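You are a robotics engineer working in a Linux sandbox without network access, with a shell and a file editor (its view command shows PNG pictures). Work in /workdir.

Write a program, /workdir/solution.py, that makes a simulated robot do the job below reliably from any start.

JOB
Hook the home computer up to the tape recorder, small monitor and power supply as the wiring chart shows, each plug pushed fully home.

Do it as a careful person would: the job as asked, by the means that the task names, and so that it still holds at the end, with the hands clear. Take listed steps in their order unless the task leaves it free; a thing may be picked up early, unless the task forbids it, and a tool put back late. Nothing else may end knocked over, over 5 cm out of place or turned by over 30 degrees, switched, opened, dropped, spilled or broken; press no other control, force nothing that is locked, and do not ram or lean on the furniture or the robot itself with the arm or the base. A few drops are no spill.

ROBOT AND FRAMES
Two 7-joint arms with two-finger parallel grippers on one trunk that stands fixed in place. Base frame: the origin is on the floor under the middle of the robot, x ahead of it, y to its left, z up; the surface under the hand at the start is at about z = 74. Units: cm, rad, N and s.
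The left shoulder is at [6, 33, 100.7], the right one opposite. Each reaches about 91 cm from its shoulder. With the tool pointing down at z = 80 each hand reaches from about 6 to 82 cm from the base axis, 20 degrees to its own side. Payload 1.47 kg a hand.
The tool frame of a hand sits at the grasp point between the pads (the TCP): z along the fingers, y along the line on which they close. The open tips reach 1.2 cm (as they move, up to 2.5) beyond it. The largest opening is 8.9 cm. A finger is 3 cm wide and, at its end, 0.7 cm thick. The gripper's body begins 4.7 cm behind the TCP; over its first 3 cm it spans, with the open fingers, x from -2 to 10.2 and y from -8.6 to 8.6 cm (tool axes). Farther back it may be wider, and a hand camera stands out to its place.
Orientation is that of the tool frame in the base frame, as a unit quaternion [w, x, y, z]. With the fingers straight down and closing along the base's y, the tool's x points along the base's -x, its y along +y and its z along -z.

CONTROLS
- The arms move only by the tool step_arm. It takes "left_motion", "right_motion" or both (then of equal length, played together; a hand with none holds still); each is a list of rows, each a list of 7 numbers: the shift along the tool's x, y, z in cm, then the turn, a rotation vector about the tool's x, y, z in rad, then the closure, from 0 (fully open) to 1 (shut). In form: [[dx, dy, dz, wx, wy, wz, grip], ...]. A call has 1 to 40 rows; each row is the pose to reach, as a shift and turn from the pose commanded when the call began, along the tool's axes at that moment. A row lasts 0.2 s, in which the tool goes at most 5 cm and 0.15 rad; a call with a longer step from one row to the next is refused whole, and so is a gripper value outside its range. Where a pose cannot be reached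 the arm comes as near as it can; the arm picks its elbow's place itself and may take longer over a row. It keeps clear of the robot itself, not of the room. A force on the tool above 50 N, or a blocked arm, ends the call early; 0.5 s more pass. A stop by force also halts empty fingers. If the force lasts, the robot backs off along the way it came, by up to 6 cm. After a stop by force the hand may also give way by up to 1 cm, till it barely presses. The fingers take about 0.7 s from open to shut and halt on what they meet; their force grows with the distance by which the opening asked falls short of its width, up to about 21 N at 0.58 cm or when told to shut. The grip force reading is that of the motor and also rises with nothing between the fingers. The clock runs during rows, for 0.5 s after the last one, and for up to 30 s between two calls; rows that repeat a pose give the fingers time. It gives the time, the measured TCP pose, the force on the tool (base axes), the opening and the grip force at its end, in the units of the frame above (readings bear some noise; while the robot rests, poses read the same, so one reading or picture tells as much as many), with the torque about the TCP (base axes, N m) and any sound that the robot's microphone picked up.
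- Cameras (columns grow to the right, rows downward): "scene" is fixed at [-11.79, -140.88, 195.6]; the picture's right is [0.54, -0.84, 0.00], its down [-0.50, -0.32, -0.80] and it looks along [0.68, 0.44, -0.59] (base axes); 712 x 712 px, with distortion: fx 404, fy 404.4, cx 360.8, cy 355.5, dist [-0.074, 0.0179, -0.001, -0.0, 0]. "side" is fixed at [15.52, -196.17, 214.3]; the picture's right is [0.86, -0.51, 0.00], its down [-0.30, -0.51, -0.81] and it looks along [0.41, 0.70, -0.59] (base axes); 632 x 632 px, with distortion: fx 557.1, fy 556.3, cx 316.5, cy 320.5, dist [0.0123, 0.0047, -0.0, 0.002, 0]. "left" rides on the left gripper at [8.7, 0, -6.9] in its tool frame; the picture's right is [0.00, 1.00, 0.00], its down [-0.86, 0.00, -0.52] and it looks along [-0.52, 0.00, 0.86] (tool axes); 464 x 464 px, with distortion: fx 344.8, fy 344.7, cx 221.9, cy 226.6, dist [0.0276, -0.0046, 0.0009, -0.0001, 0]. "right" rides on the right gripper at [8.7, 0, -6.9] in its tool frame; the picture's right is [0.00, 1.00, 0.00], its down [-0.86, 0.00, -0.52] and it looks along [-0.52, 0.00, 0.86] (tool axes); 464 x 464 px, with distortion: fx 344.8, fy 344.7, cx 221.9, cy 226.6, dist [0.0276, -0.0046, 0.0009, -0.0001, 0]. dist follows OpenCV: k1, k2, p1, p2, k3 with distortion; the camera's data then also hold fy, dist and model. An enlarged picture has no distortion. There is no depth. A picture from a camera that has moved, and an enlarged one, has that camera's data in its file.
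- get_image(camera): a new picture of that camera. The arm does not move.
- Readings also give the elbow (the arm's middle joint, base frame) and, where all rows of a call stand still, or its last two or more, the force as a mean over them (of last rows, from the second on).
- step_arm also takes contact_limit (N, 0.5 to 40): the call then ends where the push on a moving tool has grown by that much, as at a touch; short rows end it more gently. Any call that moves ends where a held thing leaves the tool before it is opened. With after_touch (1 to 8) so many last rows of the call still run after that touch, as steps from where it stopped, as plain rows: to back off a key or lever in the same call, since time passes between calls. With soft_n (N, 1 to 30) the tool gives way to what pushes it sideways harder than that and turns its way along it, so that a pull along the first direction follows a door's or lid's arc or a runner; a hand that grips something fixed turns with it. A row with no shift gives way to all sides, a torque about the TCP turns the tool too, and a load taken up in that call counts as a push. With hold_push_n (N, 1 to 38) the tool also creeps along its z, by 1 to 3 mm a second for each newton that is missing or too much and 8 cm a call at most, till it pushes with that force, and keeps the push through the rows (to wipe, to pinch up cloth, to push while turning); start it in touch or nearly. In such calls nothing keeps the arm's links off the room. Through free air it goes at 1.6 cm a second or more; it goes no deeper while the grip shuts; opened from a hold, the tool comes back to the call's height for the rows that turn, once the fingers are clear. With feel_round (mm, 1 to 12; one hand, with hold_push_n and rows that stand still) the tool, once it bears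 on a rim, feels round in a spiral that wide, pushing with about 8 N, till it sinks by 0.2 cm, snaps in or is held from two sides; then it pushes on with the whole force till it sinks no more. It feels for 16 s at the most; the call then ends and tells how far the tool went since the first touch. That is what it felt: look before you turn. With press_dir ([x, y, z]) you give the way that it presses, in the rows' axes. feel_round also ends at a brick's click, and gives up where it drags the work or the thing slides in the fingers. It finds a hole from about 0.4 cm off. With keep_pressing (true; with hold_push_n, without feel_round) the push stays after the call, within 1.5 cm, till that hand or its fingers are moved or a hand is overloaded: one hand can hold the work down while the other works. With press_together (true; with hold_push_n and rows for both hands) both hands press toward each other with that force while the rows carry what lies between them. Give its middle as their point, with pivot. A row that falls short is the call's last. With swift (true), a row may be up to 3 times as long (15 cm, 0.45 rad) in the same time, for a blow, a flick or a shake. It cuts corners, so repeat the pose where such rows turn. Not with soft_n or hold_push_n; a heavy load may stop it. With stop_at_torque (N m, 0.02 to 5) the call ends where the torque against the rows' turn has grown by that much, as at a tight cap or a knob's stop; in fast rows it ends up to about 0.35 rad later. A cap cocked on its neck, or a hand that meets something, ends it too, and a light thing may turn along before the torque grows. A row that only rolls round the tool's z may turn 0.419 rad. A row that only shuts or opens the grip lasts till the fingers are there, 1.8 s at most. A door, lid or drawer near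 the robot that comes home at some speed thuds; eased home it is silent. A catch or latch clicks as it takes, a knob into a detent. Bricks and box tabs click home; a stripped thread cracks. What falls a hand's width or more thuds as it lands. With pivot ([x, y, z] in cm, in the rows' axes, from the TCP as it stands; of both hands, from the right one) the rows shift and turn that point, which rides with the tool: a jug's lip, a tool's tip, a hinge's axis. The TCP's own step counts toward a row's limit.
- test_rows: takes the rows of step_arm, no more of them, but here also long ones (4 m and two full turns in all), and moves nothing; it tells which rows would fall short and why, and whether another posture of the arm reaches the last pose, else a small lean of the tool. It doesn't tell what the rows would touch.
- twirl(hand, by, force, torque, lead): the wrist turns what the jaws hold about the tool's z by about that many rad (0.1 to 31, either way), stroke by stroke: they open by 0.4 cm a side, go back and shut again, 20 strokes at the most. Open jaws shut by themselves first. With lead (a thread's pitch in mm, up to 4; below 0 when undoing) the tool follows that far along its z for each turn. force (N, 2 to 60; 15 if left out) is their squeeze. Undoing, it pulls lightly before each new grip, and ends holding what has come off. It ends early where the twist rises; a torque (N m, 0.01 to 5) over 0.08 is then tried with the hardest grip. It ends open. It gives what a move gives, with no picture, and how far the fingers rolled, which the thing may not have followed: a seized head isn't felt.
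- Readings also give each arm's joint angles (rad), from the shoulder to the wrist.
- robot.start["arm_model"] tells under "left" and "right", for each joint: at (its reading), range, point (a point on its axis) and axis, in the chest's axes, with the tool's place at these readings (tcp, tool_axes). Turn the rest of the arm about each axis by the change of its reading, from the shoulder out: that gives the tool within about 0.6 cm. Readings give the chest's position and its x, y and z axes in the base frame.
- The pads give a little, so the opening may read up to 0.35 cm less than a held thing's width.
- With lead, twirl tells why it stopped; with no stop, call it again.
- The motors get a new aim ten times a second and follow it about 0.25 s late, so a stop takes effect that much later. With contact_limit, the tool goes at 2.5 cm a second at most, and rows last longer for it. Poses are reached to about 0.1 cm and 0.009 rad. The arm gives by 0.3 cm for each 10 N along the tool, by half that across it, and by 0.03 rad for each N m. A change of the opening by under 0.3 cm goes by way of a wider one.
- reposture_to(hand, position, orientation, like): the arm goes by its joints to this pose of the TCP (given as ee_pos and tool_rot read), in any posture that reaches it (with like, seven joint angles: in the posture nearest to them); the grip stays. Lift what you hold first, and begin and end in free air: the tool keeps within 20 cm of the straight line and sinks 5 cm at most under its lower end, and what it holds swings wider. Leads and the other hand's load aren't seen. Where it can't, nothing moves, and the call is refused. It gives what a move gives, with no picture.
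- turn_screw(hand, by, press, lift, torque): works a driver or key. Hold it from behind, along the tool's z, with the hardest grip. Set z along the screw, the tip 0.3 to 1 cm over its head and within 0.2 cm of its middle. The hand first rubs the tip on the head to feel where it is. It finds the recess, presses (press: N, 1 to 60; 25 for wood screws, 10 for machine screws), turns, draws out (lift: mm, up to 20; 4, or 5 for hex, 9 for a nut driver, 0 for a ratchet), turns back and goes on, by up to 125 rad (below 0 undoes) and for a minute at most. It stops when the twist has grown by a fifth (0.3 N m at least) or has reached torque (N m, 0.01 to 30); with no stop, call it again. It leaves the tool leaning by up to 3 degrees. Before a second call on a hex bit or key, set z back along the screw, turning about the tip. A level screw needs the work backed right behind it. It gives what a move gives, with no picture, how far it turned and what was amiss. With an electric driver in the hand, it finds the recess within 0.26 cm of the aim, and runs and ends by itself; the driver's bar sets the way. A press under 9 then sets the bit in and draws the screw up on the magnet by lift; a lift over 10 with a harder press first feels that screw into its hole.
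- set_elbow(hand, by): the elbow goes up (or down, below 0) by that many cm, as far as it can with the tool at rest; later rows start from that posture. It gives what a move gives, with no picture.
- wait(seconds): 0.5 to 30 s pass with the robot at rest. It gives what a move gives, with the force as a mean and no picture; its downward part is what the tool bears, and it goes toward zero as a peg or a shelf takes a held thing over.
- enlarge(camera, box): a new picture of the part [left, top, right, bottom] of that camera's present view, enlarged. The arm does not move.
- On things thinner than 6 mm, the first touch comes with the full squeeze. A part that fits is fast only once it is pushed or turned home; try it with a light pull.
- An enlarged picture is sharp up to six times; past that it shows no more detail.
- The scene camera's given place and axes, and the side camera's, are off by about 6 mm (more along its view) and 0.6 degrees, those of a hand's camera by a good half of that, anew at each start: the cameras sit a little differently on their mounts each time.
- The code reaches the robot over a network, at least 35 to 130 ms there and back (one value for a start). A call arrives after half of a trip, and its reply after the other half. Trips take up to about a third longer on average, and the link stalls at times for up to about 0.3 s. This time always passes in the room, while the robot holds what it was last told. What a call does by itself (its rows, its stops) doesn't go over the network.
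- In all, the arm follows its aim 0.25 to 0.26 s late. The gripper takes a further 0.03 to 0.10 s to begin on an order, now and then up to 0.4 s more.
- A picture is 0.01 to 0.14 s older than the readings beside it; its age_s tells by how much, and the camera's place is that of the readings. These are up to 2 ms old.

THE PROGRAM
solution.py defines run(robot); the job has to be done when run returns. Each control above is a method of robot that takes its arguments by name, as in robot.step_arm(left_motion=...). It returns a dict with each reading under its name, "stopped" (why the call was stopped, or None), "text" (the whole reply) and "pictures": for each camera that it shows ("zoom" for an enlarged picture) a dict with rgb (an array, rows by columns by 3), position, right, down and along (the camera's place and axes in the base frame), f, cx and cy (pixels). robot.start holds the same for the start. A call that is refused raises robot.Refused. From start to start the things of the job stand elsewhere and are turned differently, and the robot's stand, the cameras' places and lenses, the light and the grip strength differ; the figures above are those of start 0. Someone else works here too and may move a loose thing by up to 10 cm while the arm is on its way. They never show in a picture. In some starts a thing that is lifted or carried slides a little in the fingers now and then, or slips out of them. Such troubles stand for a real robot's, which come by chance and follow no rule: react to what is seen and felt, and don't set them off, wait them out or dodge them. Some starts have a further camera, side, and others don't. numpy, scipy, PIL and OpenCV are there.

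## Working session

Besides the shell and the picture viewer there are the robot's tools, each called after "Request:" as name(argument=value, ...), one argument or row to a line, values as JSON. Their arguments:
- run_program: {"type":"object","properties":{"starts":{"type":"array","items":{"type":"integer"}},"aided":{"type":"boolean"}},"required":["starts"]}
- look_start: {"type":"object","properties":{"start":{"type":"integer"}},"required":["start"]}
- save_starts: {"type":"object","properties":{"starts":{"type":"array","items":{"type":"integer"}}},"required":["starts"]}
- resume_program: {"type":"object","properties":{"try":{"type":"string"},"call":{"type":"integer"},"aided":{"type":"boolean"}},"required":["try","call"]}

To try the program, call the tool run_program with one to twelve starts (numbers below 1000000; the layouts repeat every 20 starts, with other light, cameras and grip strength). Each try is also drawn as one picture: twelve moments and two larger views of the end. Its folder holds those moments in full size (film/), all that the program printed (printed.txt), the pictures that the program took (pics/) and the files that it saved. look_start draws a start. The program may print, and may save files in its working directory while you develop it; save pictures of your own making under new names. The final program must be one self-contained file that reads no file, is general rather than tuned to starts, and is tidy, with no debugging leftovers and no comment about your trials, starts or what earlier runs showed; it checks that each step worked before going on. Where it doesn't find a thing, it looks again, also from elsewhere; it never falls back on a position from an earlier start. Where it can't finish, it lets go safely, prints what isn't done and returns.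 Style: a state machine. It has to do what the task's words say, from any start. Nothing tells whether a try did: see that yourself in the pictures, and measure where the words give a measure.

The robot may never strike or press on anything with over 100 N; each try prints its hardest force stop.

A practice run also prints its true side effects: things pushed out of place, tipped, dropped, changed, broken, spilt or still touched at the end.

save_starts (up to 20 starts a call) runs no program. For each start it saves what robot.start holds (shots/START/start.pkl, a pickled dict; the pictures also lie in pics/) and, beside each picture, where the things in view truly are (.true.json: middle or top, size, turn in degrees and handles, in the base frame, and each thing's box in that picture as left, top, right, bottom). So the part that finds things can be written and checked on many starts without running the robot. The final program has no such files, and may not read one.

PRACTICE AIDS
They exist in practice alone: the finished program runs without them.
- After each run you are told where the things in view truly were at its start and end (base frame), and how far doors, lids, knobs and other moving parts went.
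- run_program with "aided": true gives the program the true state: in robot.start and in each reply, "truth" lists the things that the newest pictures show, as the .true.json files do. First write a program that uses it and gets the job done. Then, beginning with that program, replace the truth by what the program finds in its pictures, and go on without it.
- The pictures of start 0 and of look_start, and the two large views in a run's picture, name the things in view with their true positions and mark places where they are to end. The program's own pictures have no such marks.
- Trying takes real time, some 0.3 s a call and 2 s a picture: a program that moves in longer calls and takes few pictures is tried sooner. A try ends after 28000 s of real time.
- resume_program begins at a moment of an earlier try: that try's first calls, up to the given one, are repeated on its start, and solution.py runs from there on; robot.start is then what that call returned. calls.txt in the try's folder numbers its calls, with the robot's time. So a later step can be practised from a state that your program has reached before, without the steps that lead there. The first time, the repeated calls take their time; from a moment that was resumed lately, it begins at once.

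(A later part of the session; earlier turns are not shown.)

```bash
cd /workdir && cat src/60_hand.py src/70_scene.py src/80_planning.py
```

```text
# --------------------------------------------------------------------------- the hands

class Hand:
    """One arm with its gripper and its camera. All hands share the robot's latest readings."""

    def __init__(self, robot, name, readings):
        self.robot, self.name, self.readings = robot, name, readings
        self.side = 1 if name == "left" else -1
        chest = Pose(readings["chest position"], np.array(readings["chest axes"]).T)
        self.arm = ArmModel(readings["arm_model"][name], chest, self.side)
        self.aim, self.closure = self.pose, 0.0
        self.mount_error = Pose(np.zeros(3), np.eye(3))
        self.lens = self._raw_view(readings["pictures"][name])

    @property
    def pose(self):
        w, x, y, z = self.readings[f"{self.name}_tool_rot"]
        return Pose(self.readings[f"{self.name}_ee_pos"], Rotation.from_quat([x, y, z, w]).as_matrix())

    @property
    def force(self):
        return np.array(self.readings[f"{self.name}_ft_force"])

    @property
    def joints(self):
        return np.array(self.readings[f"{self.name}_joint angles"])

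    @property
    def opening(self):
        return self.readings[f"{self.name}_grip_width"]

    def move(self, *goals, stride=3.0, rest=0, guard=None):
        """Go through goals in straight lines; guard (N) stops at a touch. Tells whether it got there."""
        poses = [self.aim]
        for goal in goals or [self.aim]:
            poses += poses[-1].line_to(goal, stride)
        poses = poses[1:] + poses[-1:] * rest
        options = {} if guard is None else {"contact_limit": guard}
        for first in range(0, len(poses), 40):
            part, back = poses[first:first + 40], self.aim.inverse()
            rows = [[*map(float, step.p), *map(float, turn_vector(step.R)), self.closure]
                    for step in (back @ pose for pose in part)]
            self.readings.update(self.robot.step_arm(**{f"{self.name}_motion": rows}, **options))
            self.aim, load = part[-1], norm(self.force)
            if self.readings["stopped"] or norm(self.pose.p - self.aim.p) > 0.5 + 0.07 * load \
                    or norm(turn_vector(self.pose.R.T @ self.aim.R)) > 0.04 + 0.003 * load:
                self.aim = self.pose
                return False
        return True

    def set_opening(self, opening):
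        self.closure = float(np.clip(1 - opening / FULL_OPENING, 0, 1))
        self.move(rest=3)

    def corrected(self, goal, gain=1.0):
        """The aim that takes up the difference between goal and where the tool has come to rest."""
        spin = turn_vector(goal.R @ self.pose.R.T)
        return Pose(self.aim.p + gain * (goal.p - self.pose.p), turn(0.7 * gain * spin) @ self.aim.R)

    def settle(self, goal, tolerance):
        for _ in range(3):
            if norm(goal.p - self.pose.p) < tolerance:
                break
            self.move(self.corrected(goal, 0.8), rest=1)

    def swing(self, goal, joints):
        """Go by the joints to goal, in this posture. Tells whether it got there."""
        x, y, z, w = map(float, Rotation.from_matrix(goal.R).as_quat())
        try:
            self.readings.update(self.robot.reposture_to(
                hand=self.name, position=goal.p.tolist(), orientation=[w, x, y, z], like=joints.tolist()))
        except self.robot.Refused:
            return False
        arrived = not self.readings["stopped"] and norm(self.pose.p - goal.p) < 0.5
        self.aim = goal if arrived else self.pose
        return arrived

    def _raw_view(self, picture):
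        """The picture with its camera in the tool's frame, at the place that the robot gives."""
        view = View(picture)
        view.camera = self.pose.inverse() @ view.camera
        return view

    def view(self, picture):
        """The picture with its camera at the true place, and the fingers marked as hiding the rest."""
        view = self._raw_view(picture)
        view.camera = self.mount_error @ view.camera
        for corners in finger_corners(self.opening):
            view.cover(corners)
        view.camera = self.pose @ view.camera
        return view

    def calibrate(self, picture):
        """Find how the camera sits on its mount from where it shows the open fingertips."""
        views = [self.lens, self._raw_view(picture)]
        seen, match = fit(views, finger_outline, Pose(np.zeros(3), np.eye(3)),
                          [0.25, 0.25, 0.3, 0.005, 0.005, 0.005], [0.2, 0.08, 0.03])
        if match > 0.45:
            self.mount_error = seen.inverse()
        return match > 0.45

    def picture(self):
        return self.robot.get_image(camera=self.name)["pictures"][self.name]

    def look(self):
        return self.view(self.picture())

    def zoom(self, point, radius):
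        """An enlarged view of what lies within radius of point."""
        point = (self.pose @ self.mount_error).inverse().apply(point)
        size = self.lens.clear.shape[0] - 1
        half = int(np.clip(radius * self.lens.scale(point), size / 12, size / 2))
        column, row = (int(np.clip(value, half, size - half)) for value in self.lens.project(point))
        reply = self.robot.enlarge(camera=self.name, box=[column - half, row - half, column + half, row + half])
        return self.view(reply["pictures"]["zoom"])


# --------------------------------------------------------------------------- what is known of the table

def side_by_side(row):
    """Whether none of these sightings of devices stands before or in another."""
    return all(abs(row[one].pose.p[1] - row[other].pose.p[1]) > (DEVICES[one][0] + DEVICES[other][0]) / 2 - 2
               for one, other in itertools.combinations(row, 2))


class Scene:
    """The devices, the loose plugs and the filled sockets as last seen."""

    def __init__(self, table):
        self.table, self.seen_wall = table, None
        self.devices, self.filled = {}, set()
        self.trust = dict.fromkeys(DEVICES, 0.0)
        self.plugs = {colour: [] for colour in PINS}

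    def reset(self, table):
        """Take a new height of the table; the plugs have to be found again."""
        for name in self.devices:
            self.shift(name, (table - self.table) * UP)
        self.table, self.plugs = table, {colour: [] for colour in PINS}

    def shift(self, name, by):
        self.devices[name] = self.devices[name].shifted(by)

    @property
    def wall(self):
        """Where the wall on the left stands. Till it is seen, it is taken to be close."""
        if self.seen_wall is not None:
            return self.seen_wall
        return max(NEAREST_WALL, self.devices["recorder"].p[1] + 13) if "recorder" in self.devices else NEAREST_WALL

    def socket(self, link):
        return self.devices[link.device] @ Pose([0, SOCKETS[link.device][link.label], SOCKET_HEIGHT], np.eye(3))

    def filled_labels(self, name):
        return [link.label for link in self.filled if link.device == name]

    def row(self):
        """Roughly the middle of the computer's front; with no device found, the middle of the work area."""
        beside = {"computer": 0.0, "recorder": 24.0, "monitor": -38.0}
        places = (self.devices[name].p - [0, y, 0] for name, y in beside.items() if name in self.devices)
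        return next(places, np.r_[np.mean(WORK_AREA, 0), self.table])

    def obstacles(self):
        """Boxes (frame, low corner, high corner) round the devices, the supply and the plugs in place."""
        boxes = [(pose, [0, -DEVICES[name][0] / 2, 0], [DEVICES[name][1], DEVICES[name][0] / 2, DEVICES[name][2] + 0.2])
                 for name, pose in self.devices.items()]
        if "computer" in self.devices:
            boxes.append((self.devices["computer"], [0.5, -27, 0], [22, -16.5, 9]))
        if "monitor" in self.devices:
            boxes.append((self.devices["monitor"], [-1.5, -10, 1], [0, -4, 5]))
        return boxes + [(self.socket(link), [-4, -0.7, -0.7], [0, 0.7, 0.7]) for link in self.filled]

    def gap(self, points):
        """The least distance from these points to the wall and the obstacles; negative inside them."""
        gaps = [self.wall - points[:, 1].max()]
        for pose, low, high in self.obstacles():
            local = pose.inverse().apply(points)
            gaps.append(np.maximum(low - local, local - high).max(1).min())
        return min(gaps)

    def is_free(self, points):
        """Which points lie on the open table in front of the devices."""
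        free = (points[..., 1] < self.wall - 0.5) & (points[..., 0] < self.row()[0] + 3)
        for name, pose in self.devices.items():
            local = pose.inverse().apply(points)
            free &= (local[..., 0] < -0.6) | (np.abs(local[..., 1]) > DEVICES[name][0] / 2 + 9)
        return free

    def _in_view(self, views, name):
        if name not in self.devices:
            return False
        front = self.devices[name].apply(face_outline(name, self.filled_labels(name))[:, :3])
        return max(view.shows(front).sum() for view in views) >= 45

    def track_devices(self, views, names=DEVICES):
        """Refine the poses of the devices that these views show about where they were."""
        for name in names:
            if self._in_view(views, name):
                pose, match = track_device(views, name, self.devices[name], self.filled_labels(name))
                if match > 0.27 and self._rings_show(views, name, pose):
                    self.devices[name] = pose

    def find_devices(self, views):
        """Look for the devices anew, and keep the best finds that stand side by side."""
        rows = [dict(pair for pair in zip(DEVICES, row) if pair[1] is not None)
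                for row in itertools.product(*(self._sightings(views, name) for name in DEVICES))]
        best = max(filter(side_by_side, rows), default=None, key=lambda row: sum(seen.quality for seen in row.values()))
        if best is not None:
            self.devices = {name: seen.pose for name, seen in best.items()}
            self.trust = {name: best[name].quality if name in best else 0.0 for name in DEVICES}

    def _sightings(self, views, name):
        """Where a device may stand. A new find counts only with an end in view, as the sockets look alike."""
        filled, width, in_view = self.filled_labels(name), DEVICES[name][0], self._in_view(views, name)
        ends = [[[0, side * (width / 2 + beyond), z] for z in (1, 5) for beyond in (-1, 1)] for side in (1, -1)]
        found = [(pose, match) for pose, match in device_candidates(views, name, self.table, filled)
                 if any(view.shows(pose.apply(ends)).all(1).any() for view in views)]
        if in_view:
            pose, match = track_device(views, name, self.devices[name], filled)
            found.append((pose, match + 0.04))
        found = [Sighting(pose, match - 2 * clutter(views, name, pose)) for pose, match in found
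                 if self._rings_show(views, name, pose)]
        found = [seen for seen in found if seen.quality > 0.27]
        if name in self.devices:
            found.append(Sighting(self.devices[name], self.trust[name] * (0.6 if in_view else 1.0)))
        return found if filled else found + [None]

    def trusts(self, name):
        return self.trust[name] > 0.2

    def _rings_show(self, views, name, pose):
        """Whether most of the free sockets in view are seen where this pose puts them."""
        seen = []
        for label, y in SOCKETS[name].items():
            spots = pose.apply([[0, y + dy, SOCKET_HEIGHT + dz] for dy in (0, -0.12, 0.12) for dz in (0, -0.12, 0.12)])
            showing = [view for view in views if view.shows(spots + [0, 0.7, 0]).all() and view.shows(spots - [0, 0.7, 0]).all()]
            if showing and label not in self.filled_labels(name):
                seen.append(max(ring_marks(view, spots)[0].max() for view in showing) > 0.05)
        return not seen or np.mean(seen) > 0.6

    def note_wall(self, view):
        if "recorder" in self.devices:
            self.seen_wall = find_wall(view, self.devices["recorder"]) or self.seen_wall

    def note_plugs(self, view, colours):
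        """Replace what was known of loose plugs in the part of the table that this view shows."""
        for link in self.filled:
            view.cover(self.socket(link).apply(box([-4, -0.8, -0.7], [0, 0.8, 0.7])))
        top = TopView(view, self.table + AXIS_HEIGHT, self.is_free)
        for colour in colours:
            seen = top.plugs(colour)
            kept = [old for old in self.plugs[colour]
                    if not top.shows_plug(old.pose) and not any(same_plug(old.pose, new.pose) for new in seen)]
            self.plugs[colour] = sorted(seen + kept, key=lambda plug: -plug.quality)

    def plug_for(self, link, links):
        """The loose plug for one of the links of a lead, so chosen that the lead does not cross itself."""
        plugs = [plug.pose for plug in self.plugs[link.colour][:len(links)]]
        if not plugs or any(other.device not in self.devices for other in links):
            return None
        if len(plugs) == 1:
            return plugs[0]
        leftmost = max(links, key=lambda other: self.socket(other).p[1])
        return (max if link == leftmost else min)(plugs, key=lambda plug: plug.p[1])

    def forget_plug(self, colour, pose):
        self.plugs[colour] = [plug for plug in self.plugs[colour] if not same_plug(plug.pose, pose)]


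# --------------------------------------------------------------------------- grips and postures

class Grip(namedtuple("Grip", "tilt yaw roll opening ahead")):
    """How the fingers meet a lying plug; ahead is how far its body's front stands out before them."""

    def merit(self):
        """Less than 1 by as much as the fingers are askew."""
        return 1 - 0.6 * abs(np.sin(self.yaw)) - 0.8 * abs(self.tilt - 0.1) - abs(self.roll)

    def tool(self):
        """The tool's pose in the plug's frame, with the lowest corner of the tips just over the table."""
        behind = self.ahead + FINGER_HALF_WIDTH * np.cos(self.tilt) + FINGER_REACH * np.sin(self.tilt)
        level = tool_pose([-1.4, 0, 0] + (1.4 - behind) * heading(self.yaw), self.tilt, self.yaw, self.roll)
        up = attitude(self.yaw, 0, self.roll)[:, 2]
        lowest = level.apply(fingertips(self.opening))[:, 2].min()
        return level.shifted(up * (0.08 - AXIS_HEIGHT - lowest) / up[2])

    def held(self):
        """The plug's pose in the tool's frame once the pads have turned it their way."""
        return self.tool().inverse() @ Pose([-1.4, 0, 0] + 1.4 * heading(self.yaw), attitude(self.yaw, 0, self.roll))


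Plan = namedtuple("Plan", "hand grip lean direct place")
LEANS = radians([-65, -55, -42, -28, -12, 10, 25, 40])
HOVER, HIGH = 9.0, 16.0

# Rounds of looking along the row: how far back from it, the hand's tilt in degrees, how far aside.
VIEWPOINTS = [(24, 12, 0), (24, -6, 0), (14, 4, -9), (34, 14, 7)]


def grips_for(link):
    """Grips with which a plug can go straight into this socket.

    Upright fingers hold most of the plug. The monitor is tall, so there the hand has to lean back
    to keep the gripper's body off it.
    """
    tilts, ahead = ((21,), 0.25) if link.device == "monitor" else ((6, 13, 20), 0.35)
    return [Grip(radians(tilt), radians(yaw), 0.0, 2.5 + abs(yaw) / 45, ahead)
            for yaw in (0, 12, -12, 24, -24) for tilt in tilts]


def rescue_grips():
    """Grips that only serve to lay an awkwardly lying plug somewhere better."""
    return [Grip(radians(tilt), radians(yaw + about), radians(roll), 2.2 + abs(yaw) / 35, -0.2)
            for roll in (0, 8, -8, 15, -15) for yaw in (0, 15, -15, 35, -35)
            for tilt in (14, 25, 0) for about in (0, 180)]


class Planner:
    """Chooses hands, grips and postures that keep off the joints' limits, the wall and the devices."""

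    def __init__(self, scene, hands):
        self.scene, self.hands = scene, hands

    def other(self, hand):
        return next(other for other in self.hands if other is not hand)

    def home(self, hand):
        """Where the wrist has room to turn right round."""
        return tool_pose([34, 25 * hand.side, self.scene.table + 33], radians(8))

    def parking(self, hand):
        y = -34 if hand.side < 0 else min(self.scene.wall - 16, 40)
        return tool_pose([32, y, self.scene.table + 34], radians(8), radians(-10 * hand.side))

    def clearance(self, hand, joints):
        """The least distance of the arm and its gripper from the wall, the things and the table."""
        links, tool = hand.arm.links(joints)
        hull = tool.apply(gripper_hull(hand.opening))
        return min(self.scene.gap(links) - LINK_RADIUS, self.scene.gap(hull), hull[:, 2].min() - self.scene.table - 5)

    def room(self, hand, postures):
        """How easy the tightest posture is: 1 is ample, 0 is at a joint's limit or too near something."""
        if postures is None:
            return -np.inf
        least = 1.0
        for joints in postures:
            links = hand.arm.links(joints)[0]
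            least = min(least, hand.arm.spare(joints), (links[0, 2] - LOWEST_ELBOW) / 5,
                        (self.scene.gap(links[:4]) - LINK_RADIUS - 1.5) / 5, (self.scene.gap(links[4:]) - LINK_RADIUS - 0.3) / 2)
        return least

    def posture(self, hand, goal):
        """Joint angles for a pose in free air: with room, and near those that the arm has."""
        postures = [joints for joints in (hand.arm.solve(goal, lean, hand.joints) for lean in LEANS) if joints is not None]
        return max(postures, default=None,
                   key=lambda joints: min(self.room(hand, [joints]), 0.6) - 0.1 * norm(joints - hand.joints))

    def route(self, hand, goal, joints):
        """The stops (pose, posture) on a way to goal by the joints that keeps clear of things, or None."""
        home = self.home(hand)
        leans = [hand.arm.lean(hand.arm.frames(posture)[0]) for posture in (hand.joints, joints)]
        stops = [(home, hand.arm.solve(home, lean, hand.joints)) for lean in leans]
        stops = [stop for stop in stops if stop[1] is not None]
        best, best_way = -np.inf, None
        for way in ([], stops[:1], stops[1:], stops):
            postures = [hand.joints] + [posture for _, posture in way] + [joints]
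            passed = np.vstack([np.linspace(a, b, 14)[1:] for a, b in zip(postures, postures[1:])])[:-1]
            least = min(3.0, *(self.clearance(hand, posture) for posture in passed)) - 0.2 * len(way)
            if least > best:
                best, best_way = least, way + [(goal, joints)]
        return best_way if best > min(0.0, self.clearance(hand, hand.joints) - 0.5) else None

    def elbow_room(self, point, but=None):
        """The distance from a point on the table to the nearest loose plug, but for one; 4 at most."""
        plugs = [plug.pose for plugs in self.scene.plugs.values() for plug in plugs if plug.pose is not but]
        return min([4.0] + [norm(plug.apply([x, 0, 0]) - point) for plug in plugs for x in (0, -3, -6)])

    def bare_places(self):
        """Places on the table before the monitor, those far from the plugs first."""
        places = self.scene.devices["monitor"].apply([[-x, y, 0] for x in (7, 10) for y in (0, 4, 8)])
        return sorted(places, key=lambda place: -self.elbow_room(place))

    def laying_place(self, link, plug):
        """A new place where a plug can lie handily in front of its socket."""
        socket = self.scene.socket(link)
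        places = [Pose(socket.apply([-x, y, AXIS_HEIGHT - SOCKET_HEIGHT]), socket.R) for x in (8, 11, 6) for y in (0, -3, 3)]
        return max(places, key=lambda place: min(self.scene.gap(place.p[None]) / 1.8, 2 * norm(place.p - plug.p),
                                                 self.elbow_room(place.apply([-1.4, 0, 0]), plug)))

    def plan(self, link, plug, barred):
        """The best way to take a lying plug to its socket, else to a better place; None if there is none."""
        socket, place = self.scene.socket(link), self.laying_place(link, plug)
        for direct, grips in ((True, grips_for(link)), (False, rescue_grips())):
            grips = [grip for grip in grips if grip not in barred and self.fits(plug @ grip.tool(), grip)]
            best, best_plan = 0.1, None
            for grip in sorted(grips, key=Grip.merit, reverse=True)[:15]:
                start = plug @ grip.tool()
                if direct:
                    end = socket @ grip.held().inverse()
                    path = [end.shifted(-5 * socket.R[:, 0] + 2 * UP), end.shifted(socket.R[:, 0]), end.shifted([-4, 0, 9])]
                else:
                    end = self.laying_pose(place, plug, grip)
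                    path = [end.shifted(4 * UP), end, end.shifted(HOVER * UP)]
                for hand, lean in itertools.product(self.hands, LEANS):
                    across = max(0, *(-hand.side * (pose.p[1] - 6) for pose in (start, end)))
                    merit = grip.merit() - 0.02 * across
                    if merit <= best or (hand.name, lean) in barred:
                        continue
                    joints = hand.arm.solve(start.shifted(HIGH * UP), lean, hand.joints)
                    if joints is None or self.room(hand, [joints]) < 0:
                        continue
                    merit -= 0.02 * norm(joints - hand.joints)
                    merit *= min(1.0, 2 * self.room(hand, hand.arm.follow(joints, [start, start.shifted(4 * UP), *path])))
                    if merit > best:
                        best, best_plan = merit, Plan(hand, grip, lean, direct, place)
            if best_plan:
                return best_plan
        return None

    def fits(self, tool, grip):
        """Whether the gripper is clear of things at this pose, with its camera on the robot's side."""
        return tool.R[1, 1] > 0.25 and self.scene.gap(tool.apply(gripper_hull(grip.opening))) > 0.8

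    @staticmethod
    def laying_pose(place, plug, grip):
        """The tool's pose that lays a plug at place, turned toward its way as far as the wrist may."""
        start = plug @ grip.tool()
        yaw = wrap(plug.yaw + grip.yaw)
        wanted = wrap(place.yaw - yaw) if np.cos(grip.yaw) > 0 else np.clip(wrap(place.yaw - yaw - np.pi), -1.0 - yaw, 1.0 - yaw)
        middle = Pose(plug.apply([-1.4, 0, 0]), np.eye(3))
        return Pose(place.apply([-1.4, 0, 0]), attitude(wanted)) @ middle.inverse() @ start
```

```bash
cd /workdir && cat src/90_job.py; cat dev/footer.py
```

```text
# --------------------------------------------------------------------------- the job

class State(Enum):
    FIRST_LOOK = auto()
    SURVEY = auto()
    TOUCH_TABLE = auto()
    CHOOSE = auto()
    APPROACH = auto()
    GRASP = auto()
    CARRY = auto()
    AIM = auto()
    PUSH = auto()
    RELEASE = auto()
    VERIFY = auto()
    LAY_DOWN = auto()
    FINAL_CHECK = auto()
    FINISH = auto()
    DONE = auto()


MOST_ATTEMPTS = 10
SEARCH_OFFSETS = [(0, 0), (0, 0.2), (0, -0.2), (0.2, 0), (-0.2, 0), (0, 0.4), (0, -0.4)]


class Job:
    """The state machine. Each state is the method of its name, and returns the state to follow."""

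    def __init__(self, robot):
        self.readings = dict(robot.start)
        self.hands = [Hand(robot, name, self.readings) for name in ("left", "right")]
        self.scene = Scene(ROUGH_TABLE_HEIGHT)
        self.planner = Planner(self.scene, self.hands)
        self.table_touched = False
        self.attempts, self.barred, self.final_checks = Counter(), set(), 0
        self.link = self.plan = self.plug = self.held = self.held_as_seen = None
        self.seated = self.snapped = False

    def run(self):
        state = State.FIRST_LOOK
        while state is not State.DONE:
            try:
                state = getattr(self, state.name.lower())()
            except self.hands[0].robot.Refused as refusal:
                print(f"A call was refused: {refusal}")
                state = State.DONE if state is State.FINISH else State.FINISH

    # ---- helpers

    @property
    def hand(self):
        return self.plan.hand

    @property
    def holding(self):
        return self.hand.closure == 1 and 1.1 < self.hand.opening < 1.6

    def open_links(self):
        return [link for link in CHART if link not in self.scene.filled and self.attempts[link] < MOST_ATTEMPTS]

    def known(self, links):
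        """Whether the devices of these links have been found, and enough loose plugs for them."""
        needed = Counter(link.colour for link in links)
        return all(self.scene.trusts(link.device) for link in links) and \
            all(sum(plug.quality > 1 for plug in self.scene.plugs[colour]) >= n for colour, n in needed.items())

    def rise(self, hand):
        """Draw a low hand up and back from the devices."""
        missing = self.scene.table + HIGH - 1 - hand.aim.p[2]
        if missing > 0:
            lifted = hand.aim.shifted(min(missing, 5) * UP)
            hand.move(lifted, hand.aim.shifted([-3 if hand.aim.p[0] > 36 else 0, 0, missing + 1]), stride=2.0)

    def travel(self, hand, goal, joints=None):
        """Take an empty hand through free air to goal. Tells whether it got there."""
        self.rise(hand)
        joints = self.planner.posture(hand, goal) if joints is None else joints
        route = None if joints is None else self.planner.route(hand, goal, joints)
        return route is not None and all(hand.swing(*stop) for stop in route)

    def park(self, hand):
        place = self.planner.parking(hand)
        return norm(hand.pose.p - place.p) < 3 or self.travel(hand, place)

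    def look_round(self, rounds):
        """Visit viewpoints along the row, and give the views from each: the whole, and two halves enlarged."""
        for back, tilt, aside in VIEWPOINTS[:rounds]:
            for hand, y in zip((self.hands[0], self.hands[1], self.hands[1]), (23, -15, -35)):
                row = self.scene.row()
                place = [max(32, row[0] - back), min(row[1] + y + aside, self.scene.wall - 15), self.scene.table + 26]
                other = self.planner.other(hand)
                if abs(other.pose.p[1] - place[1]) < 28:
                    self.park(other)
                if not self.travel(hand, tool_pose(place, radians(tilt))):
                    continue
                if hand.opening < FULL_OPENING - 0.1:
                    hand.set_opening(FULL_OPENING)
                picture = hand.picture()
                hand.calibrate(picture)
                halves = [hand.zoom([row[0] - 2, place[1] + dy, self.scene.table + SOCKET_HEIGHT], 13) for dy in (10, -10)]
                yield hand, [hand.view(picture), *halves]

    def before_socket(self, gap, rise):
        """The tool's pose that holds the pin's tip this far before its socket and this far above it."""
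        tip = Pose([-PINS[self.link.colour][0] - gap, 0, rise], np.eye(3))
        return self.scene.socket(self.link) @ tip @ self.held.inverse()

    def let_go(self):
        self.hand.set_opening(self.plan.grip.opening)

    # ---- states

    def first_look(self):
        """Take a rough idea of the row from the pictures given at the start."""
        for hand in self.hands:
            picture = self.readings["pictures"][hand.name]
            hand.calibrate(picture)
            view = hand.view(picture)
            self.scene.find_devices([view])
            self.scene.note_wall(view)
        return State.SURVEY

    def survey(self):
        """Look from one place after another till the devices and the plugs still needed are found."""
        links = self.open_links()
        wanted = [link for link in links if self.link is None or link.colour == self.link.colour]
        for count, (_, views) in enumerate(self.look_round(len(VIEWPOINTS)), 1):
            self.scene.find_devices(views)
            self.scene.note_wall(views[0])
            self.scene.note_plugs(views[0], {link.colour for link in links})
            if self.known(wanted) and (self.link is not None or count >= 3):
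                break
        if "computer" not in self.scene.devices:
            return State.FINISH
        return State.CHOOSE if self.table_touched or "monitor" not in self.scene.devices else State.TOUCH_TABLE

    def touch_table(self):
        """Feel the table's height, on which all that the cameras tell depends."""
        self.table_touched, hand, heights = True, self.hands[1], []
        hand.set_opening(0)
        for place in self.planner.bare_places()[:3]:
            down = tool_pose(place + (FINGER_REACH + 0.3) * UP, radians(14))
            if not self.travel(hand, down.shifted(HIGH * UP)):
                continue
            if hand.move(down.shifted(1.2 * UP), guard=8):
                hand.move(down.shifted(-2 * UP), stride=0.15, guard=4)
            heights.append(hand.pose.apply(fingertips(0))[:, 2].min())
            if abs(heights[-1] - self.scene.table) < 0.2:
                break
        self.rise(hand)
        if heights and abs(min(heights) - self.scene.table) > 0.2:
            self.scene.reset(min(heights))
            return State.SURVEY
        return State.CHOOSE

    def choose(self):
        """Take the next link of the chart, and the loose plug that suits it."""
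        links = self.open_links()
        if not links:
            return State.FINAL_CHECK
        link = min(links, key=lambda link: (link.label == "POWER", 2 * self.attempts[link] // MOST_ATTEMPTS))
        if link != self.link:
            self.barred.clear()
        self.link, self.seated = link, False
        self.attempts[link] += 1
        self.plug = self.scene.plug_for(link, [other for other in links if other.colour == link.colour])
        if self.plug is None or not self.scene.trusts(link.device):
            self.attempts[link] += 1
            return State.SURVEY
        self.plan = self.planner.plan(link, self.plug, self.barred)
        if self.plan is None:
            self.barred.clear()
            self.scene.forget_plug(link.colour, self.plug)
            return State.CHOOSE
        return State.APPROACH

    def approach(self):
        """Come over the plug, and see that it still lies where it was."""
        hand, grip, colour = self.hand, self.plan.grip, self.link.colour
        goal = self.plug @ grip.tool()
        high = goal.shifted(HIGH * UP)
        self.park(self.planner.other(hand))
        self.rise(hand)
        if abs(hand.opening - grip.opening) > 0.2:
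            hand.set_opening(grip.opening)
        if not self.travel(hand, high, hand.arm.solve(high, self.plan.lean, hand.joints)):
            self.barred.add((hand.name, self.plan.lean))
            return State.CHOOSE
        hand.move(goal.shifted(HOVER * UP), rest=1)
        view = hand.look()
        self.scene.track_devices([view])
        self.scene.note_plugs(view, [colour])
        for seen in self.scene.plugs[colour]:
            if same_plug(seen.pose, self.plug) and abs(wrap(seen.pose.yaw - self.plug.yaw)) < radians(15):
                self.plug = seen.pose
                return State.GRASP
        return State.CHOOSE

    def grasp(self):
        """Measure the plug from close by, go down round it and shut the fingers."""
        hand, grip, colour = self.hand, self.plan.grip, self.link.colour
        if not self.seated:
            hand.move((self.plug @ grip.tool()).shifted(2.5 * UP), rest=1, guard=8)
            view = hand.zoom(self.plug.apply([-1.2, 0, 0]), 3.2)
            self.scene.forget_plug(colour, self.plug)
            self.plug, match = refit_plug(view, colour, self.plug, [0.15, 0.12, 0, 0.05, 0, 0])
            if match < 0.2:
                return self.look_again()
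        goal = self.plug @ grip.tool()
        if hand.move(goal.shifted(1.5 * UP), goal, stride=0.6, rest=1, guard=6):
            hand.settle(goal, 0.1)
        if hand.pose.p[2] - goal.p[2] < 0.5:
            hand.set_opening(0)
        if not self.holding:
            self.barred.add(grip)
            self.let_go()
            return self.look_again()
        tool, squared = hand.pose, grip.held().R
        self.held = Pose(tool.inverse().apply(self.plug.apply([-1.4, 0, 0])) * [1, 0, 1] + 1.4 * squared[:, 0], squared)
        if self.seated:
            return State.PUSH
        if not self.plan.direct:
            return State.LAY_DOWN
        plug, match = gripped_plug(hand.zoom(self.plug.apply([-1.2, 0, 0]), 3.0), colour, tool @ self.held, self.scene.table)
        self.held_as_seen = tool.inverse() @ plug
        self.held = tool.inverse() @ Pose(plug.p, attitude(plug.yaw, plug.pitch))
        home = self.scene.socket(self.link) @ self.held.inverse()
        fit_to_go = match > 0.22 and abs(plug.pitch) < radians(4) and self.scene.gap(home.apply(gripper_hull(1.4))) > 0.03
        return State.CARRY if fit_to_go else State.LAY_DOWN

    def look_again(self):
        """Rise, and see how the plugs of the present colour lie now."""
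        self.rise(self.hand)
        view = self.hand.look()
        self.scene.track_devices([view])
        self.scene.note_plugs(view, [self.link.colour])
        return State.CHOOSE

    def carry(self):
        """Bring the plug to just before and below its socket, where the camera shows both."""
        hand, link = self.hand, self.link
        lifted = hand.aim.shifted((SOCKET_HEIGHT + 2) * UP)
        arrived = hand.move(lifted, self.before_socket(4.0, 2.6), stride=1.0, rest=1, guard=10)
        if arrived and self.holding:
            self.scene.track_devices([hand.look()], [link.device])
            arrived = hand.move(self.before_socket(1.5, -0.7), stride=0.7, rest=1, guard=6)
        if arrived and self.holding:
            return State.AIM
        if self.holding:
            self.scene.trust[link.device] = 0.0
        return State.LAY_DOWN

    def aim(self):
        """Measure where the socket is, and check that the plug has not slid in the fingers."""
        hand, link, socket = self.hand, self.link, self.scene.socket(self.link)
        view = hand.zoom((socket.p + (hand.pose @ self.held).apply([-2.5, 0, 0])) / 2, 3.6)
        place = find_socket(view, socket, link.colour)
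        if place is None:
            self.scene.trust[link.device] = 0.0
            return State.LAY_DOWN
        self.scene.shift(link.device, place - socket.p)
        return State.LAY_DOWN if has_slid(view, link.colour, hand.pose @ self.held_as_seen) else State.PUSH

    def push(self):
        """Push the plug in; where its pin meets the rim, draw back and try a little to one side."""
        hand, socket = self.hand, self.scene.socket(self.link)
        if self.seated:
            self.press(hand.pose.shifted(socket.R[:, 0] * ((socket.p - self.plug.p) @ socket.R[:, 0])))
            return State.RELEASE
        home = socket @ self.held.inverse()
        for left, up in SEARCH_OFFSETS:
            end = home.shifted(socket.R @ [0, left, up])
            start = end.shifted(-(PINS[self.link.colour][0] + 0.3) * socket.R[:, 0])
            hand.move(start, stride=0.5, rest=1)
            hand.settle(start, 0.06)
            entered = self.press(end)
            if not self.holding:
                self.let_go()
                return self.look_again()
            if entered:
                return State.RELEASE
            hand.move(hand.pose.shifted(-0.5 * socket.R[:, 0]))
        return State.LAY_DOWN

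    def press(self, end):
        """Advance by small steps toward end, held to the line but giving way to what guides the pin.

        Tells whether the pin went in. A device may slide till the rail behind it takes the push.
        """
        hand, axes, pin = self.hand, self.scene.socket(self.link).R, PINS[self.link.colour][0]
        snapped_at = None
        for _ in range(30):
            along = (hand.pose.p - end.p) @ axes[:, 0]
            hand.move(hand.corrected(end.shifted(along * axes[:, 0]), 0.9).shifted(0.25 * axes[:, 0]), rest=2)
            depth, force = pin + (hand.pose.p - end.p) @ axes[:, 0], hand.force @ axes
            if snapped_at is None and "snap" in self.readings["text"]:
                snapped_at = depth
            self.snapped = snapped_at is not None
            if not self.holding or (not self.snapped and -force[0] > 7 and depth < 0.3):
                return False
            if -force[0] > (15 if self.snapped else 22) or depth > (snapped_at + 0.45 if self.snapped else pin + 3):
                break
            end = end.shifted(axes @ (np.where(np.abs(force) > 2, force, 0) * [0, 0.015, 0.015]))
        return True

    def release(self):
        """Ease off the push, open, and lift the fingers clear of the plug."""
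        hand, socket = self.hand, self.scene.socket(self.link)
        axis = socket.R[:, 0]
        hand.move(hand.pose, rest=1)
        self.plug = Pose((hand.pose @ self.held).p, socket.R)
        self.scene.shift(self.link.device, axis * max(0.0, (self.plug.p - socket.p) @ axis))
        self.let_go()
        hand.move(hand.aim.shifted(-0.6 * axis), hand.aim.shifted(-0.6 * axis + 5 * UP), stride=1.5, rest=1)
        return State.VERIFY

    def verify(self):
        """See that the plug sits in the socket, and that no gap is left before its body."""
        hand, link = self.hand, self.link
        self.scene.filled.add(link)
        self.scene.track_devices([hand.look()], [link.device])
        socket = self.scene.socket(link)
        plug = seated_plug(hand.zoom(socket.apply([-1.2, 0, 0]), 3.2), socket, link.colour)
        if plug is not None and (socket.p - plug.p) @ socket.R[:, 0] < (0.45 if self.snapped else 0.2):
            print(f"The {link.colour} plug is in the {link.device}'s {link.label} socket.")
            return State.CHOOSE
        self.scene.filled.remove(link)
        self.attempts[link] += 1
        if plug is None or self.attempts[link] > MOST_ATTEMPTS:
            return self.look_again()
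        self.plug, self.seated = plug, True
        return State.GRASP

    def lay_down(self):
        """Lay the held plug on the open table, to take it anew."""
        hand = self.hand
        goal = self.planner.laying_pose(self.plan.place, self.plug, self.plan.grip)
        if self.holding:
            back = hand.aim.shifted(-0.5 * heading(self.plan.place.yaw))
            lifted = back.shifted((goal.p[2] + 5 - back.p[2]) * UP)
            hand.move(back, lifted, goal.shifted(4 * UP), goal.shifted(0.8 * UP), stride=1.0, guard=10)
        if self.holding:
            hand.move(Pose([*hand.aim.p[:2], goal.p[2]], hand.aim.R), stride=0.3, guard=4)
        self.let_go()
        return self.look_again()

    def final_check(self):
        """Look along the row once more, and take up again any link whose plug is not in its socket."""
        self.final_checks += 1
        present = set()
        for hand, views in self.look_round(1):
            self.scene.find_devices(views)
            for link in self.scene.filled - present:
                socket = self.scene.socket(link)
                if views[0].shows(socket.apply([[0, 0, 0], [-3, 0, 0]])).all() \
                        and seated_plug(hand.zoom(socket.apply([-1.2, 0, 0]), 3.2), socket, link.colour) is not None:
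                    present.add(link)
            if present == self.scene.filled:
                return State.FINISH
        self.scene.filled = present
        return State.CHOOSE if self.final_checks < 3 else State.FINISH

    def finish(self):
        """Let go, take the hands away, and tell what is left undone."""
        missing = [link for link in CHART if link not in self.scene.filled]
        for link in missing:
            print(f"Not done: the {link.colour} plug into the {link.device}'s {link.label} socket.")
        if not missing:
            print("All plugs are home.")
        for hand in self.hands:
            if hand.closure == 1:
                hand.set_opening(3.0)
            self.rise(hand)
        return State.DONE


def run(robot):
    Job(robot).run()


# ---- DEV ONLY
import pickle as _pk, time as _tm, os as _os, traceback as _tb
np.set_printoptions(precision=2, suppress=True, linewidth=200)
_LIMIT, _RETRIES = 480, 7
_D = {'truth': {}, 'n': 0, 'calls': 0, 'job': None}
_NAMES = {'recorder': 'tape recorder', 'computer': 'home computer', 'monitor': 'small monitor'}
class _Spy:
    def __init__(self, robot):
        self._r = robot; self.Refused = robot.Refused; self.start = dict(robot.start); self._note(self.start)
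    def _note(self, rep):
        by = {}
        for t in rep.get('truth') or []: by.setdefault(t['name'], []).append(t)
        _D['now'] = rep.get('truth')
        for k, v in by.items(): _D['truth'][k] = v
    def __getattr__(self, name):
        f = getattr(self._r, name)
        def g(**kw):
            _D['calls'] += 1
            try: rep = f(**kw)
            except self.Refused as e:
                print('   REFUSED', name, str(e)[:300]); raise
            self._note(rep)
            extra = [l for l in rep['text'].split('\n') if l and not l.startswith(('left', 'right', 'chest', 'clock', 'truth'))]
            if name in ('step_arm', 'reposture_to'):
                h = kw.get('hand') or ('left' if 'left_motion' in kw else 'right')
                print('   #%d %s %s %s p %s F %s w %.2f/%.0f %s %s' % (_D['calls'], name[:4], h[0], len(kw.get(h + '_motion', [])) or np.round(rep[h + '_joint angles'], 1), np.array(rep[h + '_ee_pos']), np.array(rep[h + '_ft_force']), rep[h + '_grip_width'], rep[h + '_gripper_force'], (rep['stopped'] or '').split(';')[0], [e for e in extra if not e.startswith('stopped')] or ''))
            return rep
        return g
def _tplugs(col):
    return [Pose(np.array(t['centre']) + attitude(radians(t['yaw'] + 90), radians(t['tilt'] - 90))[:, 0] * (3.8 - t['size'][2] / 2), attitude(radians(t['yaw'] + 90), radians(t['tilt'] - 90))) for t in _D['truth'].get(col + ' plug', [])]
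def _tdev(n):
    for t in _D['truth'].get(_NAMES[n], []):
        yw = radians(t['yaw'] + 90)
        return Pose(np.array([*t['centre'][:2], 74.]) - heading(yw) * (t['size'][1] / 2 - (0.7 if n == 'monitor' else 0)), attitude(yw))
def _fmt(P, T=None):
    if P is None: return 'None'
    s = '%s %.1f' % (P.p, np.degrees(P.yaw))
    if isinstance(T, list): T = min(T, key=lambda t: norm(t.p - P.p), default=None)
    if T is not None: s += ' (err %s %.1f%s)' % (T.inverse().apply(P.p), np.degrees(wrap(P.yaw - T.yaw)), ' tp %.0f' % np.degrees(T.pitch) if abs(T.pitch) > 0.01 else '')
    return s
def _wrap(owner, name, after):
    g = globals() if owner is None else None
    f = g[name] if g else getattr(owner, name)
    def w(*a, **k):
        t = _tm.process_time(); r = f(*a, **k); after(r, _tm.process_time() - t, *a, **k); return r
    if g: g[name] = w
    else: setattr(owner, name, w)
def _keep(view, dt, hand, picture):
    j = _D['job']
    with open('v%03d.pkl' % _D['n'], 'wb') as f:
        _pk.dump(dict(pic={k: v for k, v in picture.items()}, hand=hand.name, tool=(hand.pose.p, hand.pose.R), mount=(hand.mount_error.p, hand.mount_error.R), opening=hand.opening,
                      truth=_D['truth'], state=_D.get('state'), link=j and j.link and tuple(j.link), call=_D['calls'],
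                      held=j and j.held and (j.held.p, j.held.R), plug=j and j.plug and (j.plug.p, j.plug.R),
                      devices=j and {k: (v.p, v.R) for k, v in j.scene.devices.items()}, filled=j and [tuple(l) for l in j.scene.filled]), f)
    print('   v%03d' % _D['n'], end=''); _D['n'] += 1
_wrap(Hand, 'view', _keep)
_wrap(Hand, 'calibrate', lambda r, dt, h, p: print('   calib', h.name, r, h.mount_error.p))
_wrap(Scene, 'find_devices', lambda r, dt, s, *a: print('   devices %.1fs' % dt, '; '.join(n[:3] + ' ' + _fmt(p, _tdev(n)) + ' q%.2f' % s.trust[n] for n, p in s.devices.items())))
_wrap(Scene, 'track_devices', lambda r, dt, s, *a: print('   track', [_fmt(p, _tdev(n)) for n, p in s.devices.items() if n == _D['job'].link.device]))
_wrap(Scene, 'note_wall', lambda r, dt, s, *a: print('   wall', s.seen_wall))
_wrap(Scene, 'note_plugs', lambda r, dt, s, v, cols: [print('   plugs %.1fs' % dt, c, '; '.join(_fmt(p.pose, _tplugs(c)) + ' q%.2f' % p.quality for p in s.plugs[c])) for c in sorted(cols)])
_wrap(Planner, 'plan', lambda r, dt, *a: print('   plan %.1fs' % dt, r and (r.hand.name, np.degrees(r.grip[:3]).round(), r.grip[3:], round(np.degrees(r.lean)), r.direct)))
_wrap(Planner, 'route', lambda r, dt, s, h, g, j: (r is None or len(r) > 1) and print('   route', h.name, g.p, r and len(r)))
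_wrap(None, 'refit_plug', lambda r, dt, v, c, g, *a, **k: print('   refit %.1fs' % dt, _fmt(r[0], _tplugs(c)), 'm %.2f' % r[1], 'shift', g.inverse().apply(r[0].p), 'pitch %.1f roll %.0f' % (np.degrees(r[0].pitch), np.degrees(np.arctan2(r[0].R[2, 1], r[0].R[2, 2])))))
_wrap(None, 'has_slid', lambda r, *a: r and print('   SLID'))
def _ring(r, dt, v, s, c):
    l = _D['job'].link; T = _tdev(l.device)
    print('   ring', r, r is not None and s.inverse().apply(r), 'true err', T and r is not None and T.inverse().apply(r) - [0, SOCKETS[l.device][l.label], 3])
_wrap(None, 'find_socket', _ring)
_wrap(None, 'seated_plug', lambda r, dt, v, s, c: print('   seated', r and s.inverse().apply(r.p)))
def _state(name):
    f = getattr(Job, name)
    def w(self):
        _D['job'] = self; _D['state'] = name
        print(name.upper(), self.link and '/'.join(self.link), 'call', _D['calls'], 't %.0f' % self.readings['clock'], 'rt %.0f' % (_tm.time() - _D['t0']))
        if name != 'finish' and (_D['calls'] > _LIMIT or sum(self.attempts.values()) - len(self.attempts) > _RETRIES): print('DEV ABORT'); return State.FINISH
        r = f(self)
        if name in ('aim', 'grasp') and self.held is not None: print('   held', _fmt(self.hand.pose @ self.held, _tplugs(self.link.colour)))
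        if name == 'verify' and _tdev(self.link.device):
            S = _tdev(self.link.device) @ Pose([0, SOCKETS[self.link.device][self.link.label], 3], np.eye(3))
            print('   TRUE gap', [S.inverse().apply(p.p) for p in _tplugs(self.link.colour) if norm(p.p - S.p) < 4], 'snap', self.snapped)
        return r
    setattr(Job, name, w)
for _s in State:
    if _s is not State.DONE: _state(_s.name.lower())
_run = run
def run(robot):
    _D['t0'] = _tm.time()
    _run(_Spy(robot))
    print('END calls', _D['calls'], 'rt %.0f' % (_tm.time() - _D['t0']))
```

```bash
cd /workdir && ls; ls runs 2>/dev/null | tail -20; ls dev; cat dev/off.py; cat dev/seq.py dev/lg.sh dev/show.py dev/pp.py
```

```text
dev
final.py
mk.sh
pics
runs
shots
solution.py
src
start0
view
002_start2
003_start6
004_start6
005_start6
006_start6
007_start17
008_start0
009_start1
009_start2
010_start100
010_start102
010_start103
010_start104
010_start107
010_start108
010_start112
010_start115
a1.py
a2.py
a3.py
a4.py
a5.py
a6.py
a7.py
a8.py
base.py
cam.py
e1.py
e2.py
e3.py
e4.py
e5.py
ed.py
fingers.py
footer.py
hand0.py
head.py
kin.py
lg.sh
mont.py
off.py
pl.py
plantest.py
post.py
pp.py
seq.py
sheet.py
show.py
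t1.py
t10.py
t11.py
t12.py
t13.py
t14.py
t15.py
t16.py
t17.py
t2.py
t3.py
t4.py
t5.py
t6.py
t7.py
t8.py
t9.py
import glob,os,pickle,json,time,sys
for f in sorted(glob.glob('/workdir/src/[0-8]*.py')): exec(open(f).read())
rad=radians
np.set_printoptions(precision=2,suppress=True,linewidth=160)
I=Pose([0,0,0],np.eye(3))
def tool(r,h):
    w,x,y,z=r[h+'_tool_rot']; return Pose(r[h+'_ee_pos'],Rotation.from_quat([x,y,z,w]).as_matrix())
def load(f): return pickle.load(open(f,'rb'))
def calib(pic,read,h):
    v=View(pic); v.camera=tool(read,h).inverse()@v.camera
    return fit([v],finger_outline,I,[.25,.25,.3,.005,.005,.005],[.2,.08,.03])[0].inverse()
def view(pic,read,h,C):
    v=View(pic); T=tool(read,h); v.camera=T@C@T.inverse()@v.camera
    for b in finger_corners(read[h+'_grip_width']): v.cover(T.apply(b))
    return v
def true_plugs(truth,col):
    return [Pose(np.array(t['centre'])+attitude(rad(t['yaw']+90),rad(t['tilt']-90))[:,0]*(3.8-t['size'][2]/2),attitude(rad(t['yaw']+90),rad(t['tilt']-90))) for t in truth if t['name']==col+' plug']
def draw(v,items,k=1,gamma=.7):
    im=(255*(np.clip(np.exp(v.colours)-10,0,255)/255)**gamma).astype(np.uint8)[...,::-1].copy()
    if k!=1: im=cv2.resize(im,None,fx=k,fy=k,interpolation=cv2.INTER_CUBIC)
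    for P,c in items:
        for u in (v.project(P)+.5)*k-.5: cv2.circle(im,(int(np.clip(u[0]*16,-1e5,1e5)),int(np.clip(u[1]*16,-1e5,1e5))),16,c,-1,cv2.LINE_AA,4)
    return im[::-1,::-1].copy()
def label(im,s):
    cv2.putText(im,s,(3,14),0,.45,(0,0,0),3); cv2.putText(im,s,(3,14),0,.45,(0,255,255),1); return im
def tile(T,cols,out='view/a.png',size=None):
    T=[cv2.resize(t,(size,size),interpolation=cv2.INTER_AREA) if size else t for t in T]
    while len(T)%cols: T.append(np.zeros_like(T[0]))
    cv2.imwrite(out,np.vstack([np.hstack(T[i:i+cols]) for i in range(0,len(T),cols)]))
NAMES={'recorder':'tape recorder','computer':'home computer','monitor':'small monitor','supply':'power supply'}
def true_device(truth,n):
    for t in truth or []:
        if t['name']==NAMES[n]:
            yw=rad(t['yaw']+90); return Pose(np.array([*t['centre'][:2],74.])-heading(yw)*(t['size'][1]/2-(0.7 if n=='monitor' else 0)),attitude(yw))
def startview(i,h):
    s=load(f'shots/{i}/start.pkl'); return view(s['pictures'][h],s,h,Pose(*load(f'shots/{i}/{h}_cal.pkl')))
def alltruth(i): return [t for f in glob.glob(f'shots/{i}/pics/*.true.json') for t in json.load(open(f))['things']]
class Rec:
    def __init__(s,f):
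        d=s.d=load(f); s.f=f; s.name=f.split('/')[-2][:3]+'/'+f[-7:-4]; s.state=d['state']; s.link=d['link'] and Link(*d['link']); s.tool=Pose(*d['tool']); s.mount=Pose(*d['mount'])
        s.truth=[t for v in d['truth'].values() for t in v]; s.zoom='dist' not in d['pic']; s.hand=d['hand']
        s.held=d['held'] and Pose(*d['held']); s.plug=d['plug'] and Pose(*d['plug'])
        s.devices={k:Pose(*v) for k,v in (d['devices'] or {}).items()}; s.filled=[Link(*l) for l in d['filled'] or []]
    def view(s):
        v=View(s.d['pic']); v.camera=s.tool@s.mount@s.tool.inverse()@v.camera
        for b in finger_corners(s.d['opening']): v.cover(s.tool.apply(b))
        return v
    def socket(s,true=False):
        D=true_device(s.truth,s.link.device) if true else s.devices.get(s.link.device)
        return D and D@Pose([0,SOCKETS[s.link.device][s.link.label],3],np.eye(3))
def recs(pat,state=None,zoom=None):
    for f in sorted(glob.glob(f'runs/{pat}/v*.pkl')):
        r=Rec(f)
        if (state is None or r.state in state.split()) and (zoom is None or r.zoom==zoom): yield r
import sys,glob,re,os
for d in sorted(glob.glob('runs/'+sys.argv[1])):
    f=d+'/log.txt' if os.path.exists(d+'/log.txt') else d+'/printed.txt'
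    out=[];last=None
    for l in open(f):
        m=re.match(r'([A-Z_]{3,}) (\S+) call (\d+)',l)
        if m:
            s,link,c=m.groups()
            if s!='CHOOSE' and link!=last and link!='None': out.append('\n  '+'/'.join(x[:3] for x in link.split('/'))+'@'+c+':'); last=link
            out.append({'CHOOSE':'.','APPROACH':'a','GRASP':'g','CARRY':'c','AIM':'i','PUSH':'P','RELEASE':'r','VERIFY':'v','LAY_DOWN':'L','SURVEY':'S','FINAL_CHECK':'F','TOUCH_TABLE':'T','FIRST_LOOK':'','FINISH':'Z'}.get(s,s))
        elif 'left the tool' in l: out.append('(drop)')
        elif 'SLID' in l: out.append('(slid)')
        elif 'REFUSED' in l: out.append('(ref)')
        elif l.startswith('   plan') and 'False' in l: out.append('(resc)')
        elif l.startswith('   plan') and 'None' in l: out.append('(noplan)')
        elif l.startswith('   route') and 'None' in l: out.append('(noroute)')
        elif l.startswith('The '): out.append('OK')
        elif 'heard' in l and 'snap' not in l: out.append('(%s)'%l.split('heard:')[1].strip(" ']\n"))
        elif l.startswith(('All plugs','DEV ABORT','END','Traceback')): out.append(' '+l.strip())
    s=''.join(out)
    s=re.sub(r'\n  \S+@\d+:agciPrvOK\.','+',s)
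    print(d[5:],s)
#!/bin/bash
# lg.sh RUN FROM TO  (call numbers)
d=$(ls -d /workdir/runs/$1 | head -1); f=$d/printed.txt; [ -f $d/log.txt ] && f=$d/log.txt
awk -v a=$2 -v b=$3 '{ if (match($0,/^   #[0-9]+/)) c=substr($0,5,RLENGTH-4)+0; else if (match($0,/ call [0-9]+/)) c=substr($0,RSTART+6,RLENGTH-6)+0; if (c>=a && c<=b) print }' $f | cut -c1-${4:-210}
exec(open('dev/off.py').read())
# show.py RUN n n n ...
d=glob.glob('runs/'+sys.argv[1])[0]
T=[]
for n in sys.argv[2:]:
    if ':' in n: dd,n=n.split(':'); d=glob.glob('runs/'+dd)[0]
    r=Rec('%s/v%03d.pkl'%(d,int(n))); T.append(label(draw(r.view(),[]),d[-3:]+' '+n+' '+r.state))
tile(T,min(len(T),4 if len(T)>6 else 3),size=400 if len(T)>6 else 464)
import sys,glob,re,os,numpy as np
for d in sorted(glob.glob('runs/'+sys.argv[1])):
    f=d+'/log.txt' if os.path.exists(d+'/log.txt') else d+'/printed.txt'
    on=False
    for l in open(f):
        if l.startswith('PUSH'): on=True; rows=[]; name=l.split()[1]; continue
        m=re.match(r'   #(\d+) step . (\d+) p \[(.*?)\] F \[(.*?)\] w ([\d.]+)',l)
        if on and m: rows.append((int(m[2]),*map(float,m[3].split()),*map(float,m[4].split()),float(m[5]),'snap' in l))
        elif on and re.match('[A-Z]',l):
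            on=False; R=np.array(rows); R=R[R[:,0]==3]
            if not len(R): continue
            k=np.flatnonzero(R[:,-1]); x0=R[k[0],1] if len(k) else R[-1,1]
            print(d[-3:],name[:3]+name.split('/')[1][:3],' '.join('%.2f:%.0f%s'%(r[1]-x0,-r[4],'*' if r[-1] else '') for r in R[:16]).replace('0.','.'))
```

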